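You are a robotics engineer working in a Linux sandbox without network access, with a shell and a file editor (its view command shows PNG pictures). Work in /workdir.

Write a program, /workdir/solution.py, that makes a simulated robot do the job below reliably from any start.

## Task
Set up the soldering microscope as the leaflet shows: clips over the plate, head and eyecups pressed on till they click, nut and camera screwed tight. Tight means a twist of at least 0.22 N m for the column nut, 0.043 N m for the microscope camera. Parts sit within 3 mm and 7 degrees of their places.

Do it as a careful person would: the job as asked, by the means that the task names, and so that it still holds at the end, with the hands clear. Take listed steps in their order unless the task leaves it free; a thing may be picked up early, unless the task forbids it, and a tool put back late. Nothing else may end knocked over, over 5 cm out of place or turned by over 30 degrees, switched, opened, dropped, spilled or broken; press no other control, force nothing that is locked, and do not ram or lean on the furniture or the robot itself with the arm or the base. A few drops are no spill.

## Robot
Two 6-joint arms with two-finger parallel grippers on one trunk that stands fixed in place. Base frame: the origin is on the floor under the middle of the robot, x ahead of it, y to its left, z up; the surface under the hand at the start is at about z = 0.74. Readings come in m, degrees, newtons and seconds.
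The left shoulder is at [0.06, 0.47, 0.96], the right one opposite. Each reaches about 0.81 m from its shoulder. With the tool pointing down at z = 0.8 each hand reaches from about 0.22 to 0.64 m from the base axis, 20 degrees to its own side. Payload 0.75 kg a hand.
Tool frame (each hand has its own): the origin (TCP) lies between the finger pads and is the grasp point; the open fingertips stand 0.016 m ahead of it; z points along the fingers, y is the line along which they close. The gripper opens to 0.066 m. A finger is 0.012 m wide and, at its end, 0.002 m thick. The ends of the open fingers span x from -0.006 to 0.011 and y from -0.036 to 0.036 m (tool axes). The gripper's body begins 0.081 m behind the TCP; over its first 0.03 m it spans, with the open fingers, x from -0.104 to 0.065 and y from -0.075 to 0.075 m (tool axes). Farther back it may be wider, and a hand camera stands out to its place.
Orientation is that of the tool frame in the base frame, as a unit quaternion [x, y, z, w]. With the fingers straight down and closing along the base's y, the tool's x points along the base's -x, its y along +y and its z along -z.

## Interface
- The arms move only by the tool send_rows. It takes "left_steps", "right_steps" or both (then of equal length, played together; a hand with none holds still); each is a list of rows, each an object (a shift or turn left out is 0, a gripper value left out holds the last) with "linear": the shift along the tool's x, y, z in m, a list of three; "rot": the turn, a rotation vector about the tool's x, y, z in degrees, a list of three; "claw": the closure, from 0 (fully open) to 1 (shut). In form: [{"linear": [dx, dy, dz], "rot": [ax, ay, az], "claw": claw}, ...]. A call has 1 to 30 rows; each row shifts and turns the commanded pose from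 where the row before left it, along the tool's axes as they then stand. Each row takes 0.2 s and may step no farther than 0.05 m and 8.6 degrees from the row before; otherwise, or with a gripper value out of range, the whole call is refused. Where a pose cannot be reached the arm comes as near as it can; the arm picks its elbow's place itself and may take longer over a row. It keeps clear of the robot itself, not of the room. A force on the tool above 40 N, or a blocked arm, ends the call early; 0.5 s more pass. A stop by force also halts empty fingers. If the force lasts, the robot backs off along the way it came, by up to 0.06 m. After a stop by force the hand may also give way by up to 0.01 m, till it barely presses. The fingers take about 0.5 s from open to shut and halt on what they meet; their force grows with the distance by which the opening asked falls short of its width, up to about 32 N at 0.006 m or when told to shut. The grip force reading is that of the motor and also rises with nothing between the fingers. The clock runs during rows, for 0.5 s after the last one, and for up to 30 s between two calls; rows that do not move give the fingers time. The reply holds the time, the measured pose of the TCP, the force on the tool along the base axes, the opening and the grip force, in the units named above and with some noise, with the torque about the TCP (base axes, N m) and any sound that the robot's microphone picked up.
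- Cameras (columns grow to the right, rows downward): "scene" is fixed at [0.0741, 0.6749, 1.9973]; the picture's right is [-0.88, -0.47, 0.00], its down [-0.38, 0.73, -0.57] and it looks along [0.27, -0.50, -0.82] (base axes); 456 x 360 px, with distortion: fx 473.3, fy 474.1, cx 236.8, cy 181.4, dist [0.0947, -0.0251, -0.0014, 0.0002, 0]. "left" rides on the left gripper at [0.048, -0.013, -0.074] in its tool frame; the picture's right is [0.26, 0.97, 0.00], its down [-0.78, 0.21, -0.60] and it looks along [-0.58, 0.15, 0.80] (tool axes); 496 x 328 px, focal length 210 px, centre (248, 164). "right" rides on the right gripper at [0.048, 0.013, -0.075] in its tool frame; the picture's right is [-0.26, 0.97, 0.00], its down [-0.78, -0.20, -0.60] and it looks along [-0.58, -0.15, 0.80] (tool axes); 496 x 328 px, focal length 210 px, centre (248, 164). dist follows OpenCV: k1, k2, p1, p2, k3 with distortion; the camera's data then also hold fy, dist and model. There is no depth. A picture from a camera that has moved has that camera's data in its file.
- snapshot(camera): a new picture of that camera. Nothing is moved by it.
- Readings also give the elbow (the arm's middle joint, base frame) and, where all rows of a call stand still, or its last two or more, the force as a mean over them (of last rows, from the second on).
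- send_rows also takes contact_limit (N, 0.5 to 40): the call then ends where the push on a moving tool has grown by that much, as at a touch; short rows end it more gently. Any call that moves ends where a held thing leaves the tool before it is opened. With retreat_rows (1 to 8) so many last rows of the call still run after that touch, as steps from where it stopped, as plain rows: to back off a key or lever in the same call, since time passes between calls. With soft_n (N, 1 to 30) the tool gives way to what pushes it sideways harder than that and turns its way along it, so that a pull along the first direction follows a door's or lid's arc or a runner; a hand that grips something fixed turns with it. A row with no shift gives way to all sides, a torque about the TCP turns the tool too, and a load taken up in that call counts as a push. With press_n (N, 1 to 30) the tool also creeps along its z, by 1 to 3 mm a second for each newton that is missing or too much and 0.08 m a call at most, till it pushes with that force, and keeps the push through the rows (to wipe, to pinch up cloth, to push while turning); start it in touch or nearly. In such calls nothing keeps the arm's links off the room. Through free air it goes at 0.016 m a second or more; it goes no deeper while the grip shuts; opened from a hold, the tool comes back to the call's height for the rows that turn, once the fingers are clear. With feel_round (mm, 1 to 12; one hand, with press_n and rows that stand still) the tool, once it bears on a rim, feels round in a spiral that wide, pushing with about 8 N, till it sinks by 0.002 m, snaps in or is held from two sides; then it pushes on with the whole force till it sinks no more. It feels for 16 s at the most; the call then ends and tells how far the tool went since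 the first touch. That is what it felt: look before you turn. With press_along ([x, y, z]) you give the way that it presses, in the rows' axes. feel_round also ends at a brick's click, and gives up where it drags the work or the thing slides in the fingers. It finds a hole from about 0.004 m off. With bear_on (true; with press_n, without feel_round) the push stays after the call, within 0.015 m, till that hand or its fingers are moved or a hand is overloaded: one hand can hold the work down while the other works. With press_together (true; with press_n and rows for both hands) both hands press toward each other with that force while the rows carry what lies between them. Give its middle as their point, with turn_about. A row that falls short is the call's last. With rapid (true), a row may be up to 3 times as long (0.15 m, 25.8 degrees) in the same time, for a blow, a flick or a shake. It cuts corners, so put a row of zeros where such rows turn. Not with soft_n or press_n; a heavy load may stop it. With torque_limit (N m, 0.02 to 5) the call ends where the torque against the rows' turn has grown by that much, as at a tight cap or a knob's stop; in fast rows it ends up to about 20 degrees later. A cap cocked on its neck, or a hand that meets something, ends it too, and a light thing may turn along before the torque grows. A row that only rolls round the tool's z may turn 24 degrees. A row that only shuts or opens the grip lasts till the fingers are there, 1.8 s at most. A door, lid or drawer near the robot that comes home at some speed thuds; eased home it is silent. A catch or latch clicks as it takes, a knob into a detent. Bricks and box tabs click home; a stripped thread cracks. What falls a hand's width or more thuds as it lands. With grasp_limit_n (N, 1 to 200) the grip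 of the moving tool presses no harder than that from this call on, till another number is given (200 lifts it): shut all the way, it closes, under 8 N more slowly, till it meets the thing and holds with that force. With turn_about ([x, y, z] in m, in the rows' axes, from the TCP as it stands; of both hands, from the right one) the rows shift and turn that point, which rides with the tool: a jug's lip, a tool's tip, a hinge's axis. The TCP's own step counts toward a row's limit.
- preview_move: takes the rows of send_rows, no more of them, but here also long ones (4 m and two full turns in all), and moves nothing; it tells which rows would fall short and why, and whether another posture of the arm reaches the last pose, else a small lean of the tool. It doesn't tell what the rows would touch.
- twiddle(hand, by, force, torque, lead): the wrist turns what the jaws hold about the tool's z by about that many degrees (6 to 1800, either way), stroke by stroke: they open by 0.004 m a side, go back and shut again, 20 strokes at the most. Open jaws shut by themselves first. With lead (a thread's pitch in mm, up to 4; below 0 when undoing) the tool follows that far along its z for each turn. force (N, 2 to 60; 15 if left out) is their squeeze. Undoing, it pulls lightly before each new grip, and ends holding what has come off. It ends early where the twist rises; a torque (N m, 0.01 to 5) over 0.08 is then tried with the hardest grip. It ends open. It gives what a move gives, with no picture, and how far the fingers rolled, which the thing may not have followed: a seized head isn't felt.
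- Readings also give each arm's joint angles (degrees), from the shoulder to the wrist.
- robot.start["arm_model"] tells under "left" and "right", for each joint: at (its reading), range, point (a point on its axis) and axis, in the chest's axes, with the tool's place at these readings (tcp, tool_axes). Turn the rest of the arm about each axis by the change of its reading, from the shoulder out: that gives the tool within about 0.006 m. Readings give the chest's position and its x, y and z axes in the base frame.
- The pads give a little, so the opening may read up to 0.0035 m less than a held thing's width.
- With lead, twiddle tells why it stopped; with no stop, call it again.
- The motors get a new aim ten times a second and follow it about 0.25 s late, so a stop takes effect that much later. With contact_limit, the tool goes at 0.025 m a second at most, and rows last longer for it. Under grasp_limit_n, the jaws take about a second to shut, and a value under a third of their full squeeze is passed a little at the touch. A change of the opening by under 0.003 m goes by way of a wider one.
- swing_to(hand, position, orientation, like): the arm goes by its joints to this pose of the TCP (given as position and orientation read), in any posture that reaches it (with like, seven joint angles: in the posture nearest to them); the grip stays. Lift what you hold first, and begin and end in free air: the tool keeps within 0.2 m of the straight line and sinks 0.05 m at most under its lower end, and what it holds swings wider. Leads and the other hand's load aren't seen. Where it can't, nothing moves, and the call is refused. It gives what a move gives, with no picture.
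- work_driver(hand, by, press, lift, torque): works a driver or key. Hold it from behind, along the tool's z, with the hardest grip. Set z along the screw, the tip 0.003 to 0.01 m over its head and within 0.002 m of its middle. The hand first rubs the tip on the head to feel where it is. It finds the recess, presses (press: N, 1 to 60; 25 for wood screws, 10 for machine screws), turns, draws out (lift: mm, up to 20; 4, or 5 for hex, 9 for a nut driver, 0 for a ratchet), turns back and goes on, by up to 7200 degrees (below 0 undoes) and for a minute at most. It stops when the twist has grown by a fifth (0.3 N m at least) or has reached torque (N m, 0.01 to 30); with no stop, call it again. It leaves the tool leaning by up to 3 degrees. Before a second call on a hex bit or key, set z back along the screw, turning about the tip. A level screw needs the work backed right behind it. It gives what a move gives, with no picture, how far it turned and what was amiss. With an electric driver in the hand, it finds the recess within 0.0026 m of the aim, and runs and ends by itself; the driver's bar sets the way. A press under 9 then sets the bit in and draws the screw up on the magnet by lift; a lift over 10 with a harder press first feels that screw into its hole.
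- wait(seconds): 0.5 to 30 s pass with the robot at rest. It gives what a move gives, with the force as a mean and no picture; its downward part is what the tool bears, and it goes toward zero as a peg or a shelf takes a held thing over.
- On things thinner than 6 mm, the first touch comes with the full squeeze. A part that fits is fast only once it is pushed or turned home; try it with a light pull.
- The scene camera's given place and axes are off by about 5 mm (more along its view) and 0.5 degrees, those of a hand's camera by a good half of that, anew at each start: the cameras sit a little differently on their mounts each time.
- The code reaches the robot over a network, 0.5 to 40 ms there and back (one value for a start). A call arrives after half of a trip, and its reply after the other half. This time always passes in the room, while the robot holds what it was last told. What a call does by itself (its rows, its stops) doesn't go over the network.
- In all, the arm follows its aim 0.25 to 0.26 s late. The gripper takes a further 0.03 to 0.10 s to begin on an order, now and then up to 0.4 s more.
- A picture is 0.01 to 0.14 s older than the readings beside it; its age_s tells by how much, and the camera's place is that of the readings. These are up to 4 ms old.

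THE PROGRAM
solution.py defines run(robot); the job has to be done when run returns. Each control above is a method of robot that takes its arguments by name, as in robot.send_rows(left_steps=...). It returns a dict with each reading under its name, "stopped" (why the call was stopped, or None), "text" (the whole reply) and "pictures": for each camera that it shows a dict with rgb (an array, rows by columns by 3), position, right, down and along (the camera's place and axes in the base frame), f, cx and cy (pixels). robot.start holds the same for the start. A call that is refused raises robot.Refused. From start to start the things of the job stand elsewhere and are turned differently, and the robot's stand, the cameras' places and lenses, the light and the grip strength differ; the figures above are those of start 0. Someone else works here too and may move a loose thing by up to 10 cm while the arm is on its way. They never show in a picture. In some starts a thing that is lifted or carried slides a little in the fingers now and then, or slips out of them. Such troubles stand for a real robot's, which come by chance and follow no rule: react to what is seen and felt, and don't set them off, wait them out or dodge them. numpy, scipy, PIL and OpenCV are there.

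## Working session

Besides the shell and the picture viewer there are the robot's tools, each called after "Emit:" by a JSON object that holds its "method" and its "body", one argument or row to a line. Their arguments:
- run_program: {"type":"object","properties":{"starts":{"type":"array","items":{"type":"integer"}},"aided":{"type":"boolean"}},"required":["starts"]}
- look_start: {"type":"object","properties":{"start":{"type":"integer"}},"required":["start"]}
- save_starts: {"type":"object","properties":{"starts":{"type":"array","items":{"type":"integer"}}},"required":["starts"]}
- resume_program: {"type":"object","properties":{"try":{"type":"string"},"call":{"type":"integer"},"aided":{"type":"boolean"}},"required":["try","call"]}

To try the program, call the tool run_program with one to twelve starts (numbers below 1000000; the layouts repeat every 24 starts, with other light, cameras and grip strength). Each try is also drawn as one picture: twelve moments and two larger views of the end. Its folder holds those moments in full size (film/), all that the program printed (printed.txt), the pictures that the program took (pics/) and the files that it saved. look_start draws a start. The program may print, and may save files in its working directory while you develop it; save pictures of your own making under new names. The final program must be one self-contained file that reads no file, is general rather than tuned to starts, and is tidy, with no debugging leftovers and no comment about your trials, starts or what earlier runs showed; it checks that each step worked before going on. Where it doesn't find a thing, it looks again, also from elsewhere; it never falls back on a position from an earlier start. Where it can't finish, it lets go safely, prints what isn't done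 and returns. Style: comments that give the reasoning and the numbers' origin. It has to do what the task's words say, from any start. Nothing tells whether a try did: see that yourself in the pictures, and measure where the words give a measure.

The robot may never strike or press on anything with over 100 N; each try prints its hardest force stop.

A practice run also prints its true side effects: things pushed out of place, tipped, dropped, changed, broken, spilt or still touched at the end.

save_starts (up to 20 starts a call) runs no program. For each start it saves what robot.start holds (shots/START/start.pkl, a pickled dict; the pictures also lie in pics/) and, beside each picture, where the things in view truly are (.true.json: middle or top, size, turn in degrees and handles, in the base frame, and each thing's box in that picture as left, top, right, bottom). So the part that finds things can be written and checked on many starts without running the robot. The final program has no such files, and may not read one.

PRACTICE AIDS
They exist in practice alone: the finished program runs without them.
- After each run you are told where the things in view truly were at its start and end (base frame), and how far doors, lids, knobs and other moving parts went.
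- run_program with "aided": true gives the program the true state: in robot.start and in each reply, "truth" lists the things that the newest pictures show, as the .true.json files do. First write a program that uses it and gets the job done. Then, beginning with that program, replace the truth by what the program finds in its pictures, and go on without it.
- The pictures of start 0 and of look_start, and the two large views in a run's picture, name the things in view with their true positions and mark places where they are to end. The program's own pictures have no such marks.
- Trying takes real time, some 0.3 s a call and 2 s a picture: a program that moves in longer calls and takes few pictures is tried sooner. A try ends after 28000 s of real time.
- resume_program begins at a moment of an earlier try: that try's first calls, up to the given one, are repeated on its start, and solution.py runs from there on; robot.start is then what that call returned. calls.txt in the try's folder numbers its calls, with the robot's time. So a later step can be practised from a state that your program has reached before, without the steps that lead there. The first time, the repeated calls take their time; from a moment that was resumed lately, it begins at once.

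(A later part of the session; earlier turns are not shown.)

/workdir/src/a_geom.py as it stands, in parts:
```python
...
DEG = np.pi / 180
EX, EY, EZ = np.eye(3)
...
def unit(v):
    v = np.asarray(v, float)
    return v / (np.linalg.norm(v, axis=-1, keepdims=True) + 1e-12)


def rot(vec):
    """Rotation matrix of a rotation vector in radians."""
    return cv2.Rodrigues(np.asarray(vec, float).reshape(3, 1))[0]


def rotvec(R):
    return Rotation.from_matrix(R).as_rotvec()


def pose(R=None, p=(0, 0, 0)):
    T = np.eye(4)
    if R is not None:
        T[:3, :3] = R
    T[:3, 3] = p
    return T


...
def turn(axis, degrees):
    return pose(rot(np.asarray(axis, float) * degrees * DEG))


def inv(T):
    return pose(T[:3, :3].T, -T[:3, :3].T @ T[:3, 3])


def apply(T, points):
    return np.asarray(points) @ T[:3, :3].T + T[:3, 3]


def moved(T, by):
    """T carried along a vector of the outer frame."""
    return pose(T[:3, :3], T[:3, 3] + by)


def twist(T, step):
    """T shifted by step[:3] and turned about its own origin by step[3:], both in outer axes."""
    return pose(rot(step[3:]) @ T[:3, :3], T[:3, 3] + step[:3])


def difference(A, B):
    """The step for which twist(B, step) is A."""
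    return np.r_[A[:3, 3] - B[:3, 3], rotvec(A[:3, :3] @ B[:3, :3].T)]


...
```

```bash
cd /workdir && cat > src/b_kin.py <<'EOF'

# ---------------------------------------------------------------- the arms' geometry

class Chain:
    """One arm as six turning joints. Angles are radians about +z, +y, +y, +z, +y, +z of the
    arm stretched upward, in which posture the tool's axes are those of the base."""

    AXES = np.array([EZ, EY, EY, EZ, EY, EZ])
    MOVING = [0, 1, 3, 4, 5, 6]                 # the readings' third joint is a dummy

    def __init__(self, model, chest):
        points = np.array(model["point"], float)[self.MOVING]
        axes = unit(np.array(model["axis"], float)[self.MOVING])
        at = np.array(model["at"], float)[self.MOVING] * DEG
        undo, self.points, self.signs = np.eye(4), np.zeros((6, 3)), np.zeros(6)
        for j in range(6):
            self.points[j] = apply(undo, points[j]) + chest
            self.signs[j] = np.sign(undo[:3, :3] @ axes[j] @ self.AXES[j])
            R = rot(-axes[j] * at[j])
            undo = undo @ pose(R, points[j] - R @ points[j])
        self.tcp = apply(undo, model["tcp"]) + chest
        self.shoulder = self.points[1].copy()
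        self.points[:, 1] = self.tcp[1] = self.shoulder[1]
        self.points[3:, 0] = self.tcp[0] = self.points[2, 0]
        self.limits = np.sort(np.array(model["range"], float)[self.MOVING] * DEG * self.signs[:, None])
        upper = self.points[2] - self.shoulder
        self.upper, self.crank = np.linalg.norm(upper), np.arctan2(upper[0], upper[2])
        self.fore = self.points[4, 2] - self.points[2, 2]
        self.hand = self.tcp[2] - self.points[4, 2]

    def frames(self, q):
        """The tool's pose, and each joint's point and axis."""
        T, points, axes = np.eye(4), np.zeros((6, 3)), np.zeros((6, 3))
        for j in range(6):
            points[j], axes[j] = apply(T, self.points[j]), T[:3, :3] @ self.AXES[j]
            R = rot(self.AXES[j] * q[j])
            T = T @ pose(R, self.points[j] - R @ self.points[j])
        return T @ pose(None, self.tcp), points, axes

    def forward(self, q):
        return self.frames(q)[0]

    def jacobian(self, q):
        T, points, axes = self.frames(q)
        return np.vstack([np.cross(axes, T[:3, 3] - points).T, axes.T])

    def solve_all(self, T):
        """Elbow-up angles for poses (..., 4, 4), for both wrist postures: (..., 2, 6), NaN out of reach."""
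        w = T[..., :3, 3] - self.hand * T[..., :3, 2] - self.shoulder
        waist, out, far = np.arctan2(w[..., 1], w[..., 0]), np.hypot(w[..., 0], w[..., 1]), np.linalg.norm(w, axis=-1)
        with np.errstate(invalid="ignore"):
            bend = np.arccos((far ** 2 - self.upper ** 2 - self.fore ** 2) / (2 * self.upper * self.fore))
        lift = np.arctan2(out, w[..., 2]) - np.arctan2(self.fore * np.sin(bend), self.upper + self.fore * np.cos(bend))
        c, s, cp, sp = np.cos(waist), np.sin(waist), np.cos(lift + bend), np.sin(lift + bend)
        fore = np.stack([np.stack([c * cp, s * cp, -sp], -1), np.stack([-s, c, 0 * c], -1),
                         np.stack([c * sp, s * sp, cp], -1)], -2)
        M = fore @ T[..., :3, :3]
        pitch = np.arccos(np.clip(M[..., 2, 2], -1, 1))
        return np.stack([np.stack([waist, lift - self.crank, bend + self.crank,
                                   np.arctan2(k * M[..., 1, 2], k * M[..., 0, 2]), k * pitch,
                                   np.arctan2(k * M[..., 2, 1], -k * M[..., 2, 0])], -1) for k in (1, -1)], -2)

    def solve(self, T, near):
        """The angles for one pose that lie nearest to the given ones, or None."""
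        both = self.solve_all(T)
        if np.isnan(both).any():
            return None
        return both[np.abs(both - near).sum(1).argmin()]

    def room(self, q):
        """Degrees left to the nearest joint stop; a stretched elbow counts as one."""
        gap = np.minimum(q - self.limits[:, 0], self.limits[:, 1] - q).min(-1)
        return np.nan_to_num(np.degrees(np.minimum(gap, q[..., 2] - self.crank - 8 * DEG)), nan=-99)

EOF
cat > lib1.py <<'EOF'
import pickle
np.set_printoptions(precision=2,suppress=True,linewidth=200)
DOWN=pose(np.diag([-1.,1,-1]))
LOG=[]
class A:
    def __init__(s,robot,side):
        s.r=robot; s.side=side; st=robot.start
        s.ch=Chain(st['arm_model'][side],np.round(st['chest position'],2)); s.q=np.array(st[side+'_joint angles'])[Chain.MOVING]*DEG*s.ch.signs
        s.read(st); s.C=s.T.copy(); s.qc=s.q.copy()
    def read(s,o):
        s.o=o; s.T=pose(Rotation.from_quat(o[s.side+'_orientation']).as_matrix(),o[s.side+'_position'])
        s.qr=np.array(o[s.side+'_joint angles'])[Chain.MOVING]*DEG*s.ch.signs
        q=s.ch.solve(s.T,s.qr); s.q=s.qr if q is None else q
        s.f=np.array(o[s.side+'_wrist_force']); s.m=np.array(o[s.side+'_moment']); s.w=o[s.side+'_gripper_width']
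    def send(s,Ts,claw=None,still=0,**kw):
        rows=[]
        for T in Ts:
            D=inv(s.C)@T; r={'linear':list(D[:3,3]),'rot':list(rotvec(D[:3,:3])/DEG)}
            if claw is not None: r['claw']=claw
            rows.append(r); s.C=T
        rows+=[{}]*still
        for i in range(0,len(rows),30):
            o=s.r.send_rows(**{s.side+'_steps':rows[i:i+30]},**kw); s.read(o)
            if o['stopped']: print('STOP',o['stopped']); break
        s.qc=s.ch.solve(s.C,s.q)
        LOG.append(dict(side=s.side,C=s.C,qc=s.qc,o={k:v for k,v in o.items() if k!='pictures'},q=s.q,T=s.T))
        return o
    def goq(s,q,speed=1.0,**kw):
        n=1
        while True:
            Ts=[s.ch.forward(s.qc+(q-s.qc)*i/n) for i in range(n+1)]
            d=np.array([difference(a,b) for a,b in zip(Ts[1:],Ts)])
            if np.linalg.norm(d[:,:3],axis=1).max()<0.04*speed and np.linalg.norm(d[:,3:],axis=1).max()<8*DEG*speed: break
            n+=1
        return s.send(Ts[1:],**kw)
    def go(s,T,**kw):
        q=s.ch.solve(T,s.qc)
        if q is None or s.ch.room(q)<2: print('unreach',T[:3,3]); return None
        return s.goq(q,**kw)
    def line(s,T,step=0.02,**kw):
        d=difference(T,s.C); n=int(max(1,np.ceil(np.linalg.norm(d[:3])/step),np.ceil(np.linalg.norm(d[3:])/(7*DEG))))
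        return s.send([twist(s.C,d*(i+1)/n) for i in range(n)],**kw)
    def snap(s,tag=None):
        p=s.r.snapshot(camera=s.side)['pictures'][s.side]
        LOG.append(dict(side=s.side,pic=p,q=s.q,qc=s.qc,T=s.T,f=s.f,m=s.m,w=s.w,tag=tag)); return p
    def home(s):
        s.go(moved(turn(EZ,0)@DOWN,[0.30,0.5*np.sign(s.ch.shoulder[1]),1.08]))
def save(): pickle.dump(LOG,open('log.pkl','wb'))
EOF
cat > e3.py <<'EOF'
def run(robot):
    import os
    t=time.time(); a=np.random.rand(300,300)
    for i in range(200): a=np.sin(a)+1
    print('bench',time.time()-t,os.cpu_count())
    L=A(robot,'left'); R=A(robot,'right')
    L.home(); R.home()
    rng=np.random.default_rng(0)
    for arm,sg in ((L,1),(R,-1)):
      for pos in ([0.42,0.25*sg,1.0],[0.48,0.1*sg,1.02]):
        arm.go(moved(turn(EY,-10)@DOWN,pos)); q0=arm.qc.copy()
        for d in (3,2.5,2,1.5,1,0.5,0,-0.5,-1,-2,-3,-2.75,-2.5,-2.25,-2,-1.5,-1,0):
            arm.goq(q0+d*DEG*np.ones(6)); print(arm.side,d,(arm.q-q0)/DEG,(arm.q-arm.qc)/DEG,arm.f,arm.m)
        arm.read(robot.wait(seconds=10)); print('wait',(arm.q-q0)/DEG)
      for k in range(25):
        arm.goq(q0+rng.normal(size=6)*DEG*np.array([4,2,2,8,8,8]));print('r',(arm.q-arm.qc)/DEG)
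      arm.home()
    save()
EOF
cat src/a_geom.py src/b_kin.py lib1.py e3.py > solution.py
```

```text
(no output)
```

Emit:
{"method": "run_program", "body": {
  "starts": [0,1,2,3]
}}

```text
start 0: the program ran to its end; ended at 177 s after 134 calls; force stops 0; side effects: none; picture: runs/006_start0/film.png
truly, at the start (base frame, m): stage plate middle [0.343, 0.288, 0.751], turned -151.0 degrees; stage clip middle [0.363, 0.128, 0.753], turned -27.0 degrees; stage clip middle [0.338, 0.194, 0.753], turned 12.0 degrees; long spacer middle [0.519, 0.232, 0.785], turned 133.0 degrees; focus arm middle [0.494, 0.136, 0.773], turned -90.0 degrees; red collar middle [0.325, 0.052, 0.754], turned -173.0 degrees; ring light middle [0.438, 0.267, 0.762], turned -145.0 degrees; zoom body middle [0.636, -0.149, 0.785], turned -61.0 degrees; eyepiece middle [0.414, -0.236, 0.773], turned -5.0 degrees; eyepiece middle [0.417, -0.599, 0.755], turned -38.0 degrees; camera adapter middle [0.394, -0.298, 0.776], turned -173.0 degrees; column nut middle [0.471, 0.387, 0.748], turned 69.0 degrees; microscope head middle [0.54, -0.407, 0.784], turned -126.0 degrees; eyecup middle [0.659, -0.234, 0.748], turned 129.0 degrees; eyecup middle [0.649, -0.354, 0.748], turned -164.0 degrees; microscope camera middle [0.437, -0.412, 0.769], turned 76.0 degrees
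truly, at the end (base frame, m): stage plate middle [0.343, 0.288, 0.751], turned -151.0 degrees; stage clip middle [0.363, 0.128, 0.753], turned -27.0 degrees; stage clip middle [0.338, 0.194, 0.753], turned 12.0 degrees; long spacer middle [0.519, 0.232, 0.785], turned 133.0 degrees; focus arm middle [0.494, 0.136, 0.773], turned -90.0 degrees; red collar middle [0.325, 0.052, 0.754], turned -173.0 degrees; ring light middle [0.438, 0.267, 0.762], turned -145.0 degrees; zoom body middle [0.636, -0.149, 0.785], turned -61.0 degrees; eyepiece middle [0.414, -0.236, 0.773], turned -5.0 degrees; eyepiece middle [0.417, -0.599, 0.755], turned -38.0 degrees; camera adapter middle [0.394, -0.298, 0.776], turned -173.0 degrees; column nut middle [0.471, 0.387, 0.748], turned 69.0 degrees; microscope head middle [0.54, -0.407, 0.784], turned -126.0 degrees; eyecup middle [0.659, -0.234, 0.748], turned 129.0 degrees; eyecup middle [0.649, -0.354, 0.748], turned -164.0 degrees; microscope camera middle [0.437, -0.412, 0.769], turned 76.0 degrees
  2.54 -1.49  0.18  1.31 -0.09] [ 0.    2.54 -1.49  0.18  1.31 -0.09] [ 5.6  4.7 -2. ] [-0.1   0.25 -0.02]
right -0.5 [-0.55  1.67 -1.27 -0.27  0.18 -0.58] [-0.05  2.17 -0.77  0.23  0.68 -0.08] [8.9 8.9 1.7] [-0.05  0.21  0.  ]
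right -1 [-1.04  0.89 -1.86 -0.69 -0.57 -1.07] [-0.04  1.89 -0.86  0.31  0.43 -0.07] [12.9 13.6  4.9] [-0.05  0.19 -0.04]
right -2 [-2.04  0.04 -2.55 -1.83 -1.44 -1.74] [-0.04  2.04 -0.55  0.17  0.56  0.26] [ 5.3  3.6 -3. ] [ 0.04  0.17 -0.04]
right -3 [-2.87 -2.   -2.47 -2.79 -3.07 -2.67] [ 0.13  1.    0.53  0.21 -0.07  0.33] [ 5.6  4.3 -0.8] [0.09 0.03 0.02]
right -2.75 [-2.86 -2.03 -2.4  -2.79 -3.1  -2.66] [-0.11  0.72  0.35 -0.04 -0.35  0.09] [11.9  9.9  5. ] [-0.21  0.09 -0.03]
right -2.5 [-2.56 -1.92 -3.17 -2.82 -1.99 -2.51] [-0.06  0.58 -0.67 -0.32  0.51 -0.01] [-8.4 -7.1 -6. ] [ 0.07 -0.22  0.01]
right -2.25 [-2.45 -1.67 -3.47 -2.48 -1.5  -2.49] [-0.2   0.58 -1.22 -0.23  0.75 -0.24] [-12.  -10.1  -6.7] [ 0.09 -0.22  0.02]
right -2 [-2.1  -1.75 -2.83 -2.24 -1.8  -2.02] [-0.1   0.25 -0.83 -0.24  0.2  -0.02] [-5.4 -5.  -1.4] [ 0.02 -0.19 -0.02]
right -1.5 [-1.56 -1.25 -2.17 -1.45 -1.19 -1.63] [-0.06  0.25 -0.67  0.05  0.31 -0.13] [-9.1 -7.  -3.7] [ 0.12 -0.21 -0.01]
right -1 [-1.33 -0.84 -2.23 -0.98 -0.56 -1.32] [-0.33  0.16 -1.23  0.02  0.44 -0.32] [-1.2 -0.9  1.3] [ 0.09 -0.23  0.03]
right 0 [-0.19  0.36 -1.41 -0.12  0.38 -0.18] [-0.19  0.36 -1.41 -0.12  0.38 -0.18] [-0.5 -1.   2.1] [ 0.04 -0.18  0.01]
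wait [-0.19  0.54 -0.91 -0.05  0.44 -0.25]
r [-0.16  0.73 -1.31  0.49  0.7  -0.25]
r [ 0.18  0.95 -0.45  0.18  0.01 -0.38]
r [ 0.16  1.03  0.9  -0.34 -0.69  0.38]
r [-0.05 -1.34  1.78 -0.21 -1.04 -0.41]
r [-0.11  1.28 -2.12 -0.34  2.04  0.26]
r [-0.03  2.68 -2.41  0.37  0.61 -0.1 ]
r [ 0.26  0.51 -1.34  0.14  1.17  0.06]
r [-0.05  3.16 -3.11 -0.51  1.43 -0.39]
r [-0.26  2.   -2.34  0.42  1.38 -0.44]
r [ 0.09  2.62 -1.71  0.16  0.5  -0.22]
r [ 0.07  0.88 -1.5  -0.33  0.72  0.23]
r [ 0.01  2.55 -1.24 -0.42  0.37  0.39]
r [-0.09  1.54 -2.89  0.31  0.94 -0.22]
r [-0.19  2.55 -1.92  0.38  0.82 -0.45]
r [ 0.36  2.16 -3.01 -0.18  2.48  0.11]
r [ 0.01 -0.15 -0.11 -0.44 -0.58 -0.23]
r [-0.06 -0.29  0.25  0.45  0.51  0.09]
r [ 0.05  3.11 -3.09 -0.44  2.07 -0.48]
r [-0.44  1.63 -3.34  0.56  1.87 -0.35]
r [-0.18  3.31 -3.14  0.07  1.87 -0.43]
r [ 0.1   0.81  1.43  0.28 -1.2  -0.08]
r [ 0.15  1.8  -0.88 -0.41  0.04  0.36]
r [ 0.04  1.85 -3.32  0.26  2.04 -0.1 ]
r [ 0.18  0.9  -1.72  0.27  0.48 -0.24]
r [ 0.04  1.49 -1.8  -0.31  0.93 -0.19]

start 1: the program ran to its end; ended at 176 s after 134 calls; force stops 0; side effects: none; picture: runs/006_start1/film.png
truly, at the start (base frame, m): stage plate middle [0.232, 0.245, 0.753], turned -33.0 degrees; stage clip middle [0.424, 0.498, 0.745], turned -155.0 degrees; stage clip middle [0.242, 0.367, 0.753], turned 44.0 degrees; long spacer middle [0.477, 0.178, 0.785], turned -9.0 degrees; focus arm middle [0.394, 0.286, 0.773], turned -90.0 degrees; red collar middle [0.311, 0.21, 0.754], turned 102.0 degrees; ring light middle [0.252, 0.43, 0.762], turned 162.0 degrees; zoom body middle [0.533, 0.01, 0.785], turned -167.0 degrees; eyepiece middle [0.372, -0.28, 0.773], turned -45.0 degrees; eyepiece middle [0.336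, -0.097, 0.773], turned -67.0 degrees; camera adapter middle [0.209, -0.163, 0.776], turned 75.0 degrees; column nut middle [0.329, 0.468, 0.748], turned 105.0 degrees; microscope head middle [0.465, -0.25, 0.784], turned 145.0 degrees; eyecup middle [0.306, -0.336, 0.754], turned 136.0 degrees; eyecup middle [0.229, -0.275, 0.756], turned 87.0 degrees; microscope camera middle [0.616, -0.073, 0.761], turned -125.0 degrees
truly, at the end (base frame, m): stage plate middle [0.232, 0.245, 0.753], turned -33.0 degrees; stage clip middle [0.424, 0.498, 0.745], turned -155.0 degrees; stage clip middle [0.242, 0.367, 0.753], turned 44.0 degrees; long spacer middle [0.477, 0.178, 0.785], turned -9.0 degrees; focus arm middle [0.394, 0.286, 0.773], turned -90.0 degrees; red collar middle [0.311, 0.21, 0.754], turned 102.0 degrees; ring light middle [0.252, 0.43, 0.762], turned 162.0 degrees; zoom body middle [0.533, 0.01, 0.785], turned -167.0 degrees; eyepiece middle [0.372, -0.28, 0.773], turned -45.0 degrees; eyepiece middle [0.336, -0.097, 0.773], turned -67.0 degrees; camera adapter middle [0.209, -0.163, 0.776], turned 75.0 degrees; column nut middle [0.329, 0.468, 0.748], turned 105.0 degrees; microscope head middle [0.465, -0.25, 0.784], turned 145.0 degrees; eyecup middle [0.306, -0.336, 0.754], turned 136.0 degrees; eyecup middle [0.229, -0.275, 0.756], turned 87.0 degrees; microscope camera middle [0.616, -0.073, 0.761], turned -125.0 degrees
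 0 [-0.02  1.7  -0.25  0.45  0.53 -0.01] [-0.02  1.7  -0.25  0.45  0.53 -0.01] [ 3.9  3.1 -2.2] [-0.06  0.29 -0.02]
right -0.5 [-0.69  1.17 -0.72  0.16  0.05 -0.64] [-0.19  1.67 -0.22  0.66  0.55 -0.14] [ 4.4  3.8 -1.1] [-0.08  0.24 -0.04]
right -1 [-0.88  0.14 -0.33 -0.58 -0.82 -0.71] [0.12 1.14 0.67 0.42 0.18 0.29] [ 4.7  4.9 -1.1] [-0.08  0.22  0.01]
right -2 [-2.16 -0.25 -2.52 -1.42 -1.07 -1.73] [-0.16  1.75 -0.52  0.58  0.93  0.27] [ 3.7  4.9 -2.2] [-0.11  0.25 -0.05]
right -3 [-3.24 -1.64 -3.08 -2.15 -2.72 -2.85] [-0.24  1.36 -0.08  0.85  0.28  0.15] [ 4.   2.  -0.9] [ 0.04  0.06 -0.01]
right -2.75 [-2.94 -1.83 -3.12 -2.47 -2.57 -2.65] [-0.19  0.92 -0.37  0.28  0.18  0.1 ] [10.9  8.6  5.1] [-0.08  0.08  0.  ]
right -2.5 [-2.82 -1.76 -2.85 -2.29 -2.45 -2.47] [-0.32  0.74 -0.35  0.21  0.05  0.03] [8.6 8.3 4.8] [-0.14  0.07 -0.05]
right -2.25 [-2.57 -1.61 -2.93 -2.14 -2.05 -2.22] [-0.32  0.64 -0.68  0.11  0.2   0.03] [-0.2 -0.6 -0.6] [ 0.09 -0.23  0.  ]
right -2 [-2.23 -1.87 -2.35 -1.91 -1.82 -2.06] [-0.23  0.13 -0.35  0.09  0.18 -0.06] [-7.1 -6.2 -4.4] [ 0.05 -0.29  0.01]
right -1.5 [-1.65 -1.76 -2.33 -1.56 -1.5  -1.54] [-0.15 -0.26 -0.83 -0.06 -0.   -0.04] [-0.2 -0.7  2.2] [ 0.1  -0.23  0.01]
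right -1 [-1.26 -0.63 -2.35 -0.85 -0.3  -1.13] [-0.26  0.37 -1.35  0.15  0.7  -0.13] [2.7 2.7 2.8] [-0.17  0.07 -0.04]
right 0 [-0.25 -0.22 -0.86  0.41  0.1  -0.36] [-0.25 -0.22 -0.86  0.41  0.1  -0.36] [-0.7 -0.9  1.7] [ 0.02 -0.23  0.04]
wait [-0.27  0.12 -0.98  0.46  0.44 -0.26]
r [-0.07  0.41 -1.21  0.39  0.72  0.26]
r [-0.29  0.69  0.19  0.87 -0.19  0.  ]
r [ 0.06  0.95 -0.41  0.07  0.08  0.19]
r [ 0.08 -0.41  0.4   0.13 -0.42 -0.28]
r [-0.19  1.84 -1.45  0.08  1.24  0.21]
r [-0.02  1.22 -0.05  0.62 -0.52  0.09]
r [ 0.14 -0.57  0.82  0.48  0.24  0.48]
r [ 0.11  1.74 -0.49 -0.27  0.24 -0.09]
r [-0.32  0.23 -0.2   0.92  0.37 -0.32]
r [-0.13  2.1  -1.29  0.87  0.64 -0.5 ]
r [-0.01  0.13 -0.8   0.    0.44  0.21]
r [ 0.1   1.23 -0.22 -0.24  0.08  0.51]
r [-0.24  0.68 -2.03  0.62  1.3  -0.14]
r [-0.49  1.29 -0.54  0.75  0.15 -0.32]
r [-0.18  1.05 -0.03  0.66  0.67  0.08]
r [-0.19 -0.06 -0.54  0.01  0.02 -0.5 ]
r [-0.21  0.08 -1.03  0.66  1.28 -0.27]
r [ 0.19  2.07 -1.66 -0.35  0.7   0.02]
r [-0.14 -0.16 -0.1   0.57  0.29  0.45]
r [ 0.02  1.77 -0.38  0.21  0.19  0.57]
r [ 0.08  0.93 -1.23  0.54  0.64 -0.29]
r [-0.16  1.53  0.11 -0.31 -0.58  0.26]
r [-0.15  1.   -0.74  0.69  1.03  0.17]
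r [ 0.06 -1.15  1.32  0.68 -1.09  0.24]
r [ 0.04  0.68 -1.19  0.    0.8  -0.05]

start 2: the program ran to its end; ended at 176 s after 134 calls; force stops 0; side effects: none; picture: runs/006_start2/film.png
truly, at the start (base frame, m): stage plate middle [0.272, 0.191, 0.753], turned -163.0 degrees; stage clip middle [0.479, 0.425, 0.745], turned 23.0 degrees; stage clip middle [0.379, 0.424, 0.745], turned 15.0 degrees; long spacer middle [0.475, 0.167, 0.785], turned 89.0 degrees; focus arm middle [0.444, 0.236, 0.773], turned -90.0 degrees; red collar middle [0.349, 0.156, 0.754], turned 117.0 degrees; ring light middle [0.278, 0.38, 0.762], turned 48.0 degrees; zoom body middle [0.572, -0.162, 0.785], turned 101.0 degrees; eyepiece middle [0.313, -0.155, 0.773], turned -11.0 degrees; eyepiece middle [0.582, -0.043, 0.765], turned -94.0 degrees; camera adapter middle [0.324, -0.314, 0.776], turned 87.0 degrees; column nut middle [0.586, 0.072, 0.748], turned -174.0 degrees; microscope head middle [0.56, -0.278, 0.781], turned -5.0 degrees; eyecup middle [0.439, -0.199, 0.756], turned 82.0 degrees; eyecup middle [0.391, -0.292, 0.756], turned -162.0 degrees; microscope camera middle [0.451, -0.376, 0.769], turned -10.0 degrees
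truly, at the end (base frame, m): stage plate middle [0.272, 0.191, 0.753], turned -163.0 degrees; stage clip middle [0.379, 0.424, 0.745], turned 15.0 degrees; long spacer middle [0.475, 0.167, 0.785], turned 89.0 degrees; focus arm middle [0.444, 0.236, 0.773], turned -90.0 degrees; red collar middle [0.349, 0.156, 0.754], turned 117.0 degrees; ring light middle [0.278, 0.38, 0.762], turned 48.0 degrees; zoom body middle [0.572, -0.162, 0.785], turned 101.0 degrees; eyepiece middle [0.313, -0.155, 0.773], turned -11.0 degrees; eyepiece middle [0.582, -0.043, 0.765], turned -94.0 degrees; camera adapter middle [0.324, -0.314, 0.776], turned 87.0 degrees; column nut middle [0.586, 0.072, 0.748], turned -174.0 degrees; microscope head middle [0.56, -0.278, 0.781], turned -5.0 degrees; eyecup middle [0.439, -0.199, 0.756], turned 82.0 degrees; eyecup middle [0.391, -0.292, 0.756], turned -162.0 degrees; microscope camera middle [0.451, -0.376, 0.769], turned -10.0 degrees; folded teal t-shirt middle [0.422, 0.781, 0.769], turned -89.0 degrees
.87 -0.38  0.55  0.4  -0.14] [-0.07  1.87 -0.38  0.55  0.4  -0.14] [ 6.2  6.3 -0.4] [-0.02  0.17  0.02]
right -0.5 [-0.5   1.5  -1.67 -0.1   0.13 -0.31] [-0.    2.   -1.17  0.4   0.63  0.19] [-1.7 -1.3 -3.8] [ 0.18 -0.08  0.04]
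right -1 [-1.07  1.36 -2.95 -0.39  0.23 -1.02] [-0.07  2.36 -1.95  0.61  1.23 -0.02] [-1.2 -0.6 -4.5] [ 0.27 -0.14  0.05]
right -2 [-2.1   0.28 -3.5  -1.37 -0.97 -2.16] [-0.1   2.28 -1.5   0.63  1.03 -0.16] [13.3 11.8  4.6] [-0.03  0.24  0.02]
right -3 [-2.94 -0.64 -4.1  -2.47 -1.7  -2.7 ] [ 0.06  2.36 -1.1   0.53  1.3   0.3 ] [ 3.2  2.  -1.9] [-0.05  0.24 -0.01]
right -2.75 [-2.95 -0.65 -4.46 -2.26 -1.82 -2.8 ] [-0.2   2.1  -1.71  0.49  0.93 -0.05] [ 3.   1.7 -2.3] [ 0.12 -0.15  0.05]
right -2.5 [-2.79 -0.75 -4.26 -2.24 -1.8  -2.51] [-0.29  1.75 -1.76  0.26  0.7  -0.01] [10.9  8.1  4.4] [ 0.06 -0.2   0.03]
right -2.25 [-2.66 -1.04 -2.89 -1.81 -2.   -2.44] [-0.41  1.21 -0.64  0.44  0.25 -0.19] [3.  1.4 0. ] [ 0.03 -0.15  0.  ]
right -2 [-2.17 -0.97 -2.83 -1.71 -1.48 -2.06] [-0.17  1.03 -0.83  0.29  0.52 -0.06] [-0.4  0.  -1.1] [0.12 0.   0.05]
right -1.5 [-1.73 -0.55 -3.41 -1.32 -0.32 -1.53] [-0.23  0.95 -1.91  0.18  1.18 -0.03] [-12.9 -10.6  -6.1] [ 0.06 -0.2  -0.01]
right -1 [-1.1  -0.37 -2.51 -0.86 -0.23 -1.31] [-0.1   0.63 -1.51  0.14  0.77 -0.31] [-5.3 -5.  -2.3] [ 0.09 -0.21  0.05]
right 0 [-0.24  0.61 -1.3   0.43  0.62 -0.12] [-0.24  0.61 -1.3   0.43  0.62 -0.12] [-10.2 -10.7  -5.4] [ 0.16 -0.17  0.01]
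wait [-0.13  0.84 -1.63  0.25  0.88 -0.06]
r [-0.19  0.68 -0.73  0.66  0.64  0.06]
r [-0.33  0.88  0.58  0.86 -0.86  0.02]
r [-0.1   1.26 -0.21  0.14  0.21 -0.05]
r [ 0.06 -0.46  0.43 -0.05 -0.72 -0.32]
r [ 0.18  1.76 -1.95 -0.09  1.23  0.32]
r [-0.28  1.87 -0.86  0.76  0.18 -0.32]
r [ 0.15  0.15 -0.82  0.31  1.03  0.1 ]
r [-0.05  2.79 -2.56 -0.1   1.41  0.11]
r [-0.09  1.11 -0.9   0.66  1.09 -0.51]
r [ 0.03  1.16  0.57  0.55 -0.73  0.08]
r [ 0.04  0.4  -0.82 -0.07  0.43  0.13]
r [ 0.1   2.16 -1.23 -0.18  0.43  0.35]
r [-0.2   0.46 -1.03  0.63  0.19 -0.07]
r [-0.43  1.64 -0.44  0.79  0.06 -0.17]
r [ 0.03  1.66 -1.98  0.44  1.41 -0.23]
r [ 0.04  1.33 -3.74 -0.08  1.38 -0.47]
r [-0.11  0.13 -1.13  0.61  0.95 -0.13]
r [ 0.04  2.73 -2.59 -0.33  1.78  0.1 ]
r [-0.11  1.09 -2.81  0.62  1.55 -0.1 ]
r [-0.01  3.96 -4.16  0.34  2.73  0.03]
r [ 0.04  2.57 -3.03  0.89  1.77 -0.8 ]
r [-0.15  1.68 -0.95 -0.35 -0.08  0.07]
r [-0.12  1.48 -3.23  0.69  2.61 -0.21]
r [ 0.01  0.43 -1.5   0.62  0.01 -0.51]
r [ 0.03  1.31 -2.26  0.18  1.89 -0.23]

start 3: the program ran to its end; ended at 176 s after 134 calls; force stops 0; side effects: none; picture: runs/006_start3/film.png
truly, at the start (base frame, m): stage plate middle [0.287, 0.394, 0.751], turned 132.0 degrees; stage clip middle [0.304, 0.256, 0.763], turned -90.0 degrees; stage clip middle [0.293, 0.313, 0.753], turned -26.0 degrees; long spacer middle [0.29, 0.111, 0.785], turned 89.0 degrees; focus arm middle [0.444, 0.236, 0.773], turned -90.0 degrees; red collar middle [0.3, 0.171, 0.754], turned 31.0 degrees; ring light middle [0.419, 0.363, 0.762], turned -42.0 degrees; zoom body middle [0.609, -0.074, 0.785], turned -105.0 degrees; eyepiece middle [0.31, -0.24, 0.773], turned 94.0 degrees; eyepiece middle [0.279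, -0.35, 0.773], turned -47.0 degrees; camera adapter middle [0.336, -0.356, 0.776], turned -179.0 degrees; column nut middle [0.427, 0.151, 0.756], turned -59.0 degrees; microscope head middle [0.438, -0.405, 0.779], turned -3.0 degrees; eyecup middle [0.668, -0.25, 0.748], turned 178.0 degrees; eyecup middle [0.682, -0.17, 0.748], turned 162.0 degrees; microscope camera middle [0.389, -0.262, 0.769], turned 26.0 degrees
truly, at the end (base frame, m): stage plate middle [0.287, 0.394, 0.751], turned 132.0 degrees; stage clip middle [0.304, 0.256, 0.763], turned -90.0 degrees; stage clip middle [0.293, 0.313, 0.753], turned -26.0 degrees; long spacer middle [0.29, 0.111, 0.785], turned 89.0 degrees; focus arm middle [0.444, 0.236, 0.773], turned -90.0 degrees; red collar middle [0.3, 0.171, 0.754], turned 31.0 degrees; ring light middle [0.419, 0.363, 0.762], turned -42.0 degrees; zoom body middle [0.609, -0.074, 0.785], turned -105.0 degrees; eyepiece middle [0.31, -0.24, 0.773], turned 94.0 degrees; eyepiece middle [0.279, -0.35, 0.773], turned -47.0 degrees; camera adapter middle [0.336, -0.356, 0.776], turned -179.0 degrees; column nut middle [0.427, 0.151, 0.756], turned -59.0 degrees; microscope head middle [0.438, -0.405, 0.779], turned -3.0 degrees; eyecup middle [0.668, -0.25, 0.748], turned 178.0 degrees; eyecup middle [0.682, -0.17, 0.748], turned 162.0 degrees; microscope camera middle [0.389, -0.262, 0.769], turned 26.0 degrees
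 0.04]
right 0 [-0.15  1.93 -0.8   0.39  0.74 -0.29] [-0.15  1.93 -0.8   0.39  0.74 -0.29] [7.8 7.9 1.2] [-0.06  0.2  -0.01]
right -0.5 [-0.33  1.64 -1.72 -0.53  0.58 -0.69] [ 0.17  2.14 -1.22 -0.03  1.08 -0.19] [ 0.1 -0.1 -4.2] [ 0.19 -0.09  0.07]
right -1 [-1.    1.49 -2.92 -0.84  0.46 -0.92] [ 0.    2.49 -1.92  0.16  1.46  0.08] [ 2.9  2.  -3.2] [0.06 0.08 0.02]
right -2 [-2.01 -0.27 -2.41 -1.79 -1.46 -2.07] [-0.01  1.73 -0.41  0.21  0.54 -0.07] [9.6 9.  2.1] [-0.1   0.16 -0.05]
right -3 [-3.01 -1.29 -3.2  -2.66 -2.25 -2.86] [-0.01  1.71 -0.2   0.34  0.75  0.14] [ 0.9  1.1 -3.6] [-0.02  0.13 -0.06]
right -2.75 [-2.84 -1.52 -3.   -2.89 -2.8  -2.8 ] [-0.09  1.23 -0.25 -0.14 -0.05 -0.05] [9.  8.1 2.5] [ 0.04 -0.12  0.01]
right -2.5 [-2.5  -1.68 -2.46 -2.92 -2.7  -2.44] [ 0.    0.82  0.04 -0.42 -0.2   0.06] [4.7 4.2 0.8] [ 0.08 -0.22  0.01]
right -2.25 [-2.48 -1.54 -3.05 -2.25 -1.76 -2.29] [-0.23  0.71 -0.8   0.    0.49 -0.04] [-9.9 -9.2 -6.7] [ 0.08 -0.18  0.04]
right -2 [-2.2  -1.62 -2.25 -1.83 -1.76 -2.22] [-0.2   0.38 -0.25  0.17  0.24 -0.22] [-8.8 -8.8 -6.6] [ 0.06 -0.16  0.01]
right -1.5 [-1.62 -1.63 -2.14 -1.58 -1.34 -1.62] [-0.12 -0.13 -0.64 -0.08  0.16 -0.12] [2.3 1.5 3.4] [-0.07 -0.02 -0.03]
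right -1 [-1.17 -1.18 -1.7  -1.   -0.9  -1.13] [-0.17 -0.18 -0.7   0.    0.1  -0.13] [0.8 0.3 2.8] [ 0.03 -0.13  0.  ]
right 0 [ 0.06 -0.15 -0.81 -0.04  0.22 -0.25] [ 0.06 -0.15 -0.81 -0.04  0.22 -0.25] [1.2 0.4 2.2] [ 0.08 -0.21  0.01]
wait [ 0.12  0.06 -0.6  -0.06  0.29 -0.28]
r [ 0.14  0.16 -0.28  0.23  0.6   0.17]
r [-0.13  0.51 -1.1   0.3   0.52 -0.44]
r [ 0.19  0.59 -1.02 -0.36  0.51  0.28]
r [ 0.08 -0.27  0.59 -0.34 -0.24 -0.36]
r [-0.11  2.5  -1.65 -0.04  1.85  0.17]
r [ 0.09  2.14 -1.65  0.13  0.64 -0.23]
r [ 0.31  0.69 -1.08  0.19  1.25  0.27]
r [ 0.09  1.82 -0.18 -0.48  0.14  0.19]
r [-0.02  0.98 -0.68  0.35  0.63 -0.17]
r [ 0.17  2.03 -1.27  0.22  0.04 -0.55]
r [ 0.08  0.51 -1.05 -0.41  0.56  0.24]
r [ 0.27  2.05 -0.64 -0.64  0.36  0.49]
r [-0.09 -0.35 -0.51  0.41 -0.11 -0.  ]
r [-0.32  1.31  0.04  0.72  0.16 -0.29]
r [ 0.16  2.15 -3.41  0.14  2.73 -0.4 ]
r [-0.06  0.7  -1.83 -0.37  0.9  -0.61]
r [-0.28 -0.03 -0.63  0.29  0.7  -0.39]
r [ 0.2   1.73 -0.56 -0.49  0.1  -0.2 ]
r [-0.16  1.32 -2.43  0.39  1.74 -0.02]
r [ 0.08  2.5  -2.01  0.02  1.11  0.02]
r [ 0.09  1.36 -1.33  0.42  0.63 -0.46]
r [-0.11  2.65 -2.1  -0.57  1.06  0.22]
r [ 0.06  1.71 -1.17  0.31  1.05  0.1 ]
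r [-0.01  0.3  -1.28  0.52  0.51 -0.4 ]
r [ 0.2   0.76 -1.64  0.05  1.09 -0.02]
```

```bash
cd /workdir; ls runs; head -66 runs/006_start0/printed.txt
```

```text
002_start1
004_start0
005_start0
006_start0
006_start1
006_start2
006_start3
bench 0.13901710510253906 2
left 3 [2.9  1.75 3.44 2.19 2.46 2.98] [-0.1  -1.25  0.44 -0.81 -0.54 -0.02] [0.  0.2 1.8] [-0.17 -0.15  0.01]
left 2.5 [2.75 1.83 3.47 1.97 2.5  2.88] [ 0.25 -0.67  0.97 -0.53  0.    0.38] [-3.6  2.6 -1.5] [ 0.13  0.13 -0.04]
left 2 [2.34 1.79 3.09 1.39 1.94 2.51] [ 0.34 -0.21  1.09 -0.61 -0.06  0.51] [-1.   0.4 -2.3] [0.17 0.11 0.01]
left 1.5 [1.62 1.86 2.29 0.92 1.78 1.71] [ 0.12  0.36  0.79 -0.58  0.28  0.21] [ 2.1 -1.2 -3.1] [0.16 0.14 0.  ]
left 1 [1.28 1.31 1.96 0.53 1.21 1.27] [ 0.28  0.31  0.96 -0.47  0.21  0.27] [ 1.8 -1.7 -3.5] [0.17 0.17 0.02]
left 0.5 [0.69 1.12 1.16 0.28 0.84 0.55] [ 0.19  0.62  0.66 -0.22  0.34  0.05] [ 2.5 -0.7 -3.2] [ 0.2   0.12 -0.03]
left 0 [ 0.29  0.34  1.12 -0.37 -0.16  0.19] [ 0.29  0.34  1.12 -0.37 -0.16  0.19] [ 2.2  0.4 -4. ] [0.14 0.09 0.02]
left -0.5 [-0.11  0.34 -0.1  -1.06 -0.09 -0.31] [ 0.39  0.84  0.4  -0.56  0.41  0.19] [ 2.5 -0.7 -3.7] [ 0.12  0.06 -0.04]
left -1 [-0.7  -0.47 -0.15 -1.27 -0.94 -0.97] [ 0.3   0.53  0.85 -0.27  0.06  0.03] [ 1.9 -1.2 -3.5] [ 0.17  0.08 -0.04]
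left -2 [-1.8  -1.63 -0.9  -2.12 -2.02 -2.18] [ 0.2   0.37  1.1  -0.12 -0.02 -0.18] [ 1.9 -1.7 -3.3] [ 0.17  0.14 -0.02]
left -3 [-3.01 -2.57 -2.1  -2.96 -2.96 -3.16] [-0.01  0.43  0.9   0.04  0.04 -0.16] [ 2.  -2.5 -2.9] [ 0.17  0.12 -0.02]
left -2.75 [-2.97 -2.55 -2.29 -2.97 -2.78 -3.11] [-0.22  0.2   0.46 -0.22 -0.03 -0.36] [-0.8  0.6 -3.4] [-0.17 -0.12 -0.02]
left -2.5 [-2.46 -2.57 -2.38 -3.12 -2.55 -2.44] [ 0.04 -0.07  0.12 -0.62 -0.05  0.06] [-0.1 -1.5 -1.9] [-0.04 -0.18 -0.03]
left -2.25 [-2.13 -2.58 -2.25 -3.17 -2.35 -2.1 ] [ 0.12 -0.33 -0.   -0.92 -0.1   0.15] [ 3.3 -2.7  1. ] [-0.03  0.06  0.  ]
left -2 [-1.82 -2.61 -1.98 -2.77 -2.25 -1.89] [ 0.18 -0.61  0.02 -0.77 -0.25  0.11] [-0.8 -0.8  2.3] [-0.07 -0.01  0.01]
left -1.5 [-1.48 -2.02 -1.5  -2.03 -1.74 -1.38] [ 0.02 -0.52 -0.   -0.53 -0.24  0.12] [-1.7  1.5 -0.2] [-0.18 -0.12  0.01]
left -1 [-0.85 -1.72 -0.91 -1.82 -1.42 -0.59] [ 0.15 -0.72  0.09 -0.82 -0.42  0.41] [-0.3 -0.1  2.1] [-0.09 -0.18 -0.02]
left 0 [-0.06 -0.94  0.41 -0.54 -0.5  -0.04] [-0.06 -0.94  0.41 -0.54 -0.5  -0.04] [-0.4  0.3  2.5] [-0.18 -0.11  0.02]
wait [ 0.08 -0.88  0.78 -0.57 -0.55  0.2 ]
left 3 [3.1  1.8  3.77 2.56 2.34 2.7 ] [ 0.1  -1.2   0.77 -0.44 -0.66 -0.3 ] [-0.5  0.4  1.5] [-0.16 -0.1  -0.03]
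left 2.5 [2.81 1.94 3.05 2.27 2.39 2.76] [ 0.31 -0.56  0.55 -0.23 -0.11  0.26] [-10.8   9.1  -3.5] [-0.17 -0.14 -0.05]
left 2 [2.31 1.95 1.84 1.95 2.33 2.08] [ 0.31 -0.05 -0.16 -0.05  0.33  0.08] [-7.6  7.3 -3.1] [-0.04 -0.18 -0.04]
left 1.5 [1.8  2.02 1.71 1.41 1.68 1.66] [ 0.3   0.52  0.21 -0.09  0.18  0.16] [-2.5  1.6 -2.1] [0.17 0.13 0.01]
left 1 [1.33 1.95 0.1  0.69 1.67 1.2 ] [ 0.33  0.95 -0.9  -0.31  0.67  0.2 ] [-5.6  5.2 -3.6] [-0.06 -0.18 -0.04]
left 0.5 [0.75 1.83 0.18 0.09 0.74 0.81] [ 0.25  1.33 -0.32 -0.41  0.24  0.31] [ 14.7 -13.8   4.1] [0.17 0.11 0.02]
left 0 [-0.02  1.31 -0.06 -0.05  0.32 -0.09] [-0.02  1.31 -0.06 -0.05  0.32 -0.09] [ 9.4 -9.2  1. ] [0.19 0.11 0.02]
left -0.5 [-0.36  0.9  -0.78 -0.71 -0.11 -0.49] [ 0.14  1.4  -0.28 -0.21  0.39  0.01] [ 13.  -12.1   3.9] [0.17 0.07 0.05]
left -1 [-0.97  0.21 -1.   -1.05 -0.68 -1.14] [ 0.03  1.21 -0.   -0.05  0.32 -0.14] [ 2.7 -3.3 -4.1] [-0.03 -0.11  0.03]
left -2 [-1.81 -0.54 -2.92 -2.07 -0.86 -1.71] [ 0.19  1.46 -0.92 -0.07  1.14  0.29] [ 0.7 -1.5 -3.4] [-0.08 -0.17 -0.02]
left -3 [-2.78 -2.06 -2.76 -3.21 -2.62 -2.8 ] [ 0.22  0.94  0.24 -0.21  0.38  0.2 ] [  9.6 -10.5   3.7] [ 0.16  0.04 -0.01]
left -2.75 [-2.83 -2.46 -1.59 -2.95 -3.3  -2.96] [-0.08  0.29  1.16 -0.2  -0.55 -0.21] [  9.1 -10.3   2.9] [ 0.03 -0.05  0.05]
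left -2.5 [-2.48 -2.54 -0.96 -2.98 -3.29 -2.52] [ 0.02 -0.04  1.54 -0.48 -0.79 -0.02] [ 11.3 -12.    5.3] [0.19 0.12 0.03]
left -2.25 [-2.48 -2.42 -0.76 -2.35 -2.8  -2.4 ] [-0.23 -0.17  1.49 -0.1  -0.55 -0.15] [-4.1  3.3 -5.9] [-0.16 -0.1  -0.05]
left -2 [-2.17 -2.08 -2.45 -2.3  -1.56 -2.22] [-0.17 -0.08 -0.45 -0.3   0.44 -0.22] [ 1.7 -2.3  2.7] [0.1  0.15 0.05]
left -1.5 [-1.49 -1.73 -2.07 -1.86 -1.28 -1.7 ] [ 0.01 -0.23 -0.57 -0.36  0.22 -0.2 ] [-7.3  6.8 -2. ] [-0.22 -0.11 -0.07]
left -1 [-1.09 -1.59 -0.9  -1.31 -1.17 -1.02] [-0.09 -0.59  0.1  -0.31 -0.17 -0.02] [ 1.5 -1.6  3.5] [0.01 0.12 0.01]
left 0 [ 0.05 -0.89  0.61 -0.36 -0.49 -0.25] [ 0.05 -0.89  0.61 -0.36 -0.49 -0.25] [-7.7  8.6 -3.7] [-0.21 -0.1   0.01]
wait [ 0.03 -0.31 -0.05 -0.17  0.06 -0.2 ]
r [-0.16 -0.06 -1.07 -0.25  1.1  -0.46]
r [ 0.12 -0.85  1.15  0.28 -0.17 -0.12]
r [-0.37  0.86  0.83 -0.14 -0.47 -0.12]
r [ 0.2  -1.2   1.46 -0.7  -0.63 -0.26]
r [-0.22  0.81  0.11  0.16  0.2  -0.18]
r [-0.38  0.79  0.57 -0.63 -0.71 -0.59]
r [-0.03  0.47 -0.24 -0.52  0.26 -0.24]
r [-0.1  -0.67  0.66  0.09 -0.33 -0.22]
r [ 0.02 -0.57  0.73 -0.33 -0.17  0.11]
r [-0.17  0.71  0.8  -0.67 -0.15  0.08]
r [-0.06  1.12  0.1  -0.17 -0.28 -0.11]
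r [ 0.24 -0.57  0.59 -0.25 -0.09 -0.15]
r [ 0.16  1.52 -0.11 -0.66  0.74 -0.11]
r [-0.03 -0.56  0.51 -0.24 -0.2   0.29]
r [ 0.21  1.7  -1.53 -0.43  0.99  0.17]
r [-0.11 -0.14  0.76  0.06 -0.56  0.14]
r [-0.05  1.37  0.02 -0.02  0.14 -0.09]
r [ 0.26  1.45 -1.28 -0.59  1.37  0.05]
r [-0.25 -0.89  0.72 -0.49 -0.29 -0.21]
r [ 0.12  0.56  0.85 -0.65 -0.51 -0.32]
r [-0.14 -1.25  1.58  0.1  -0.19  0.1 ]
r [-0.18  0.1  -0.82 -0.34  0.95 -0.39]
r [ 0.08  0.12 -1.06 -0.78  0.37  0.07]
r [-0.33  0.24  0.79  0.2  -0.52 -0.05]
r [ 0.3   1.06  0.43 -0.27 -0.09 -0.12]
right 3 [3.08 2.57 2.94 2.76 2.59 3.15] [ 0.08 -0.43 -0.06 -0.24 -0.41  0.15] [ 0.  -0.5  1.1] [ 0.05 -0.2   0.03]
right 2.5 [2.56 2.62 2.96 3.   2.6  2.57] [0.06 0.12 0.46 0.5  0.1  0.07] [-2.8 -1.6 -2. ] [ 0.03  0.12 -0.03]
```

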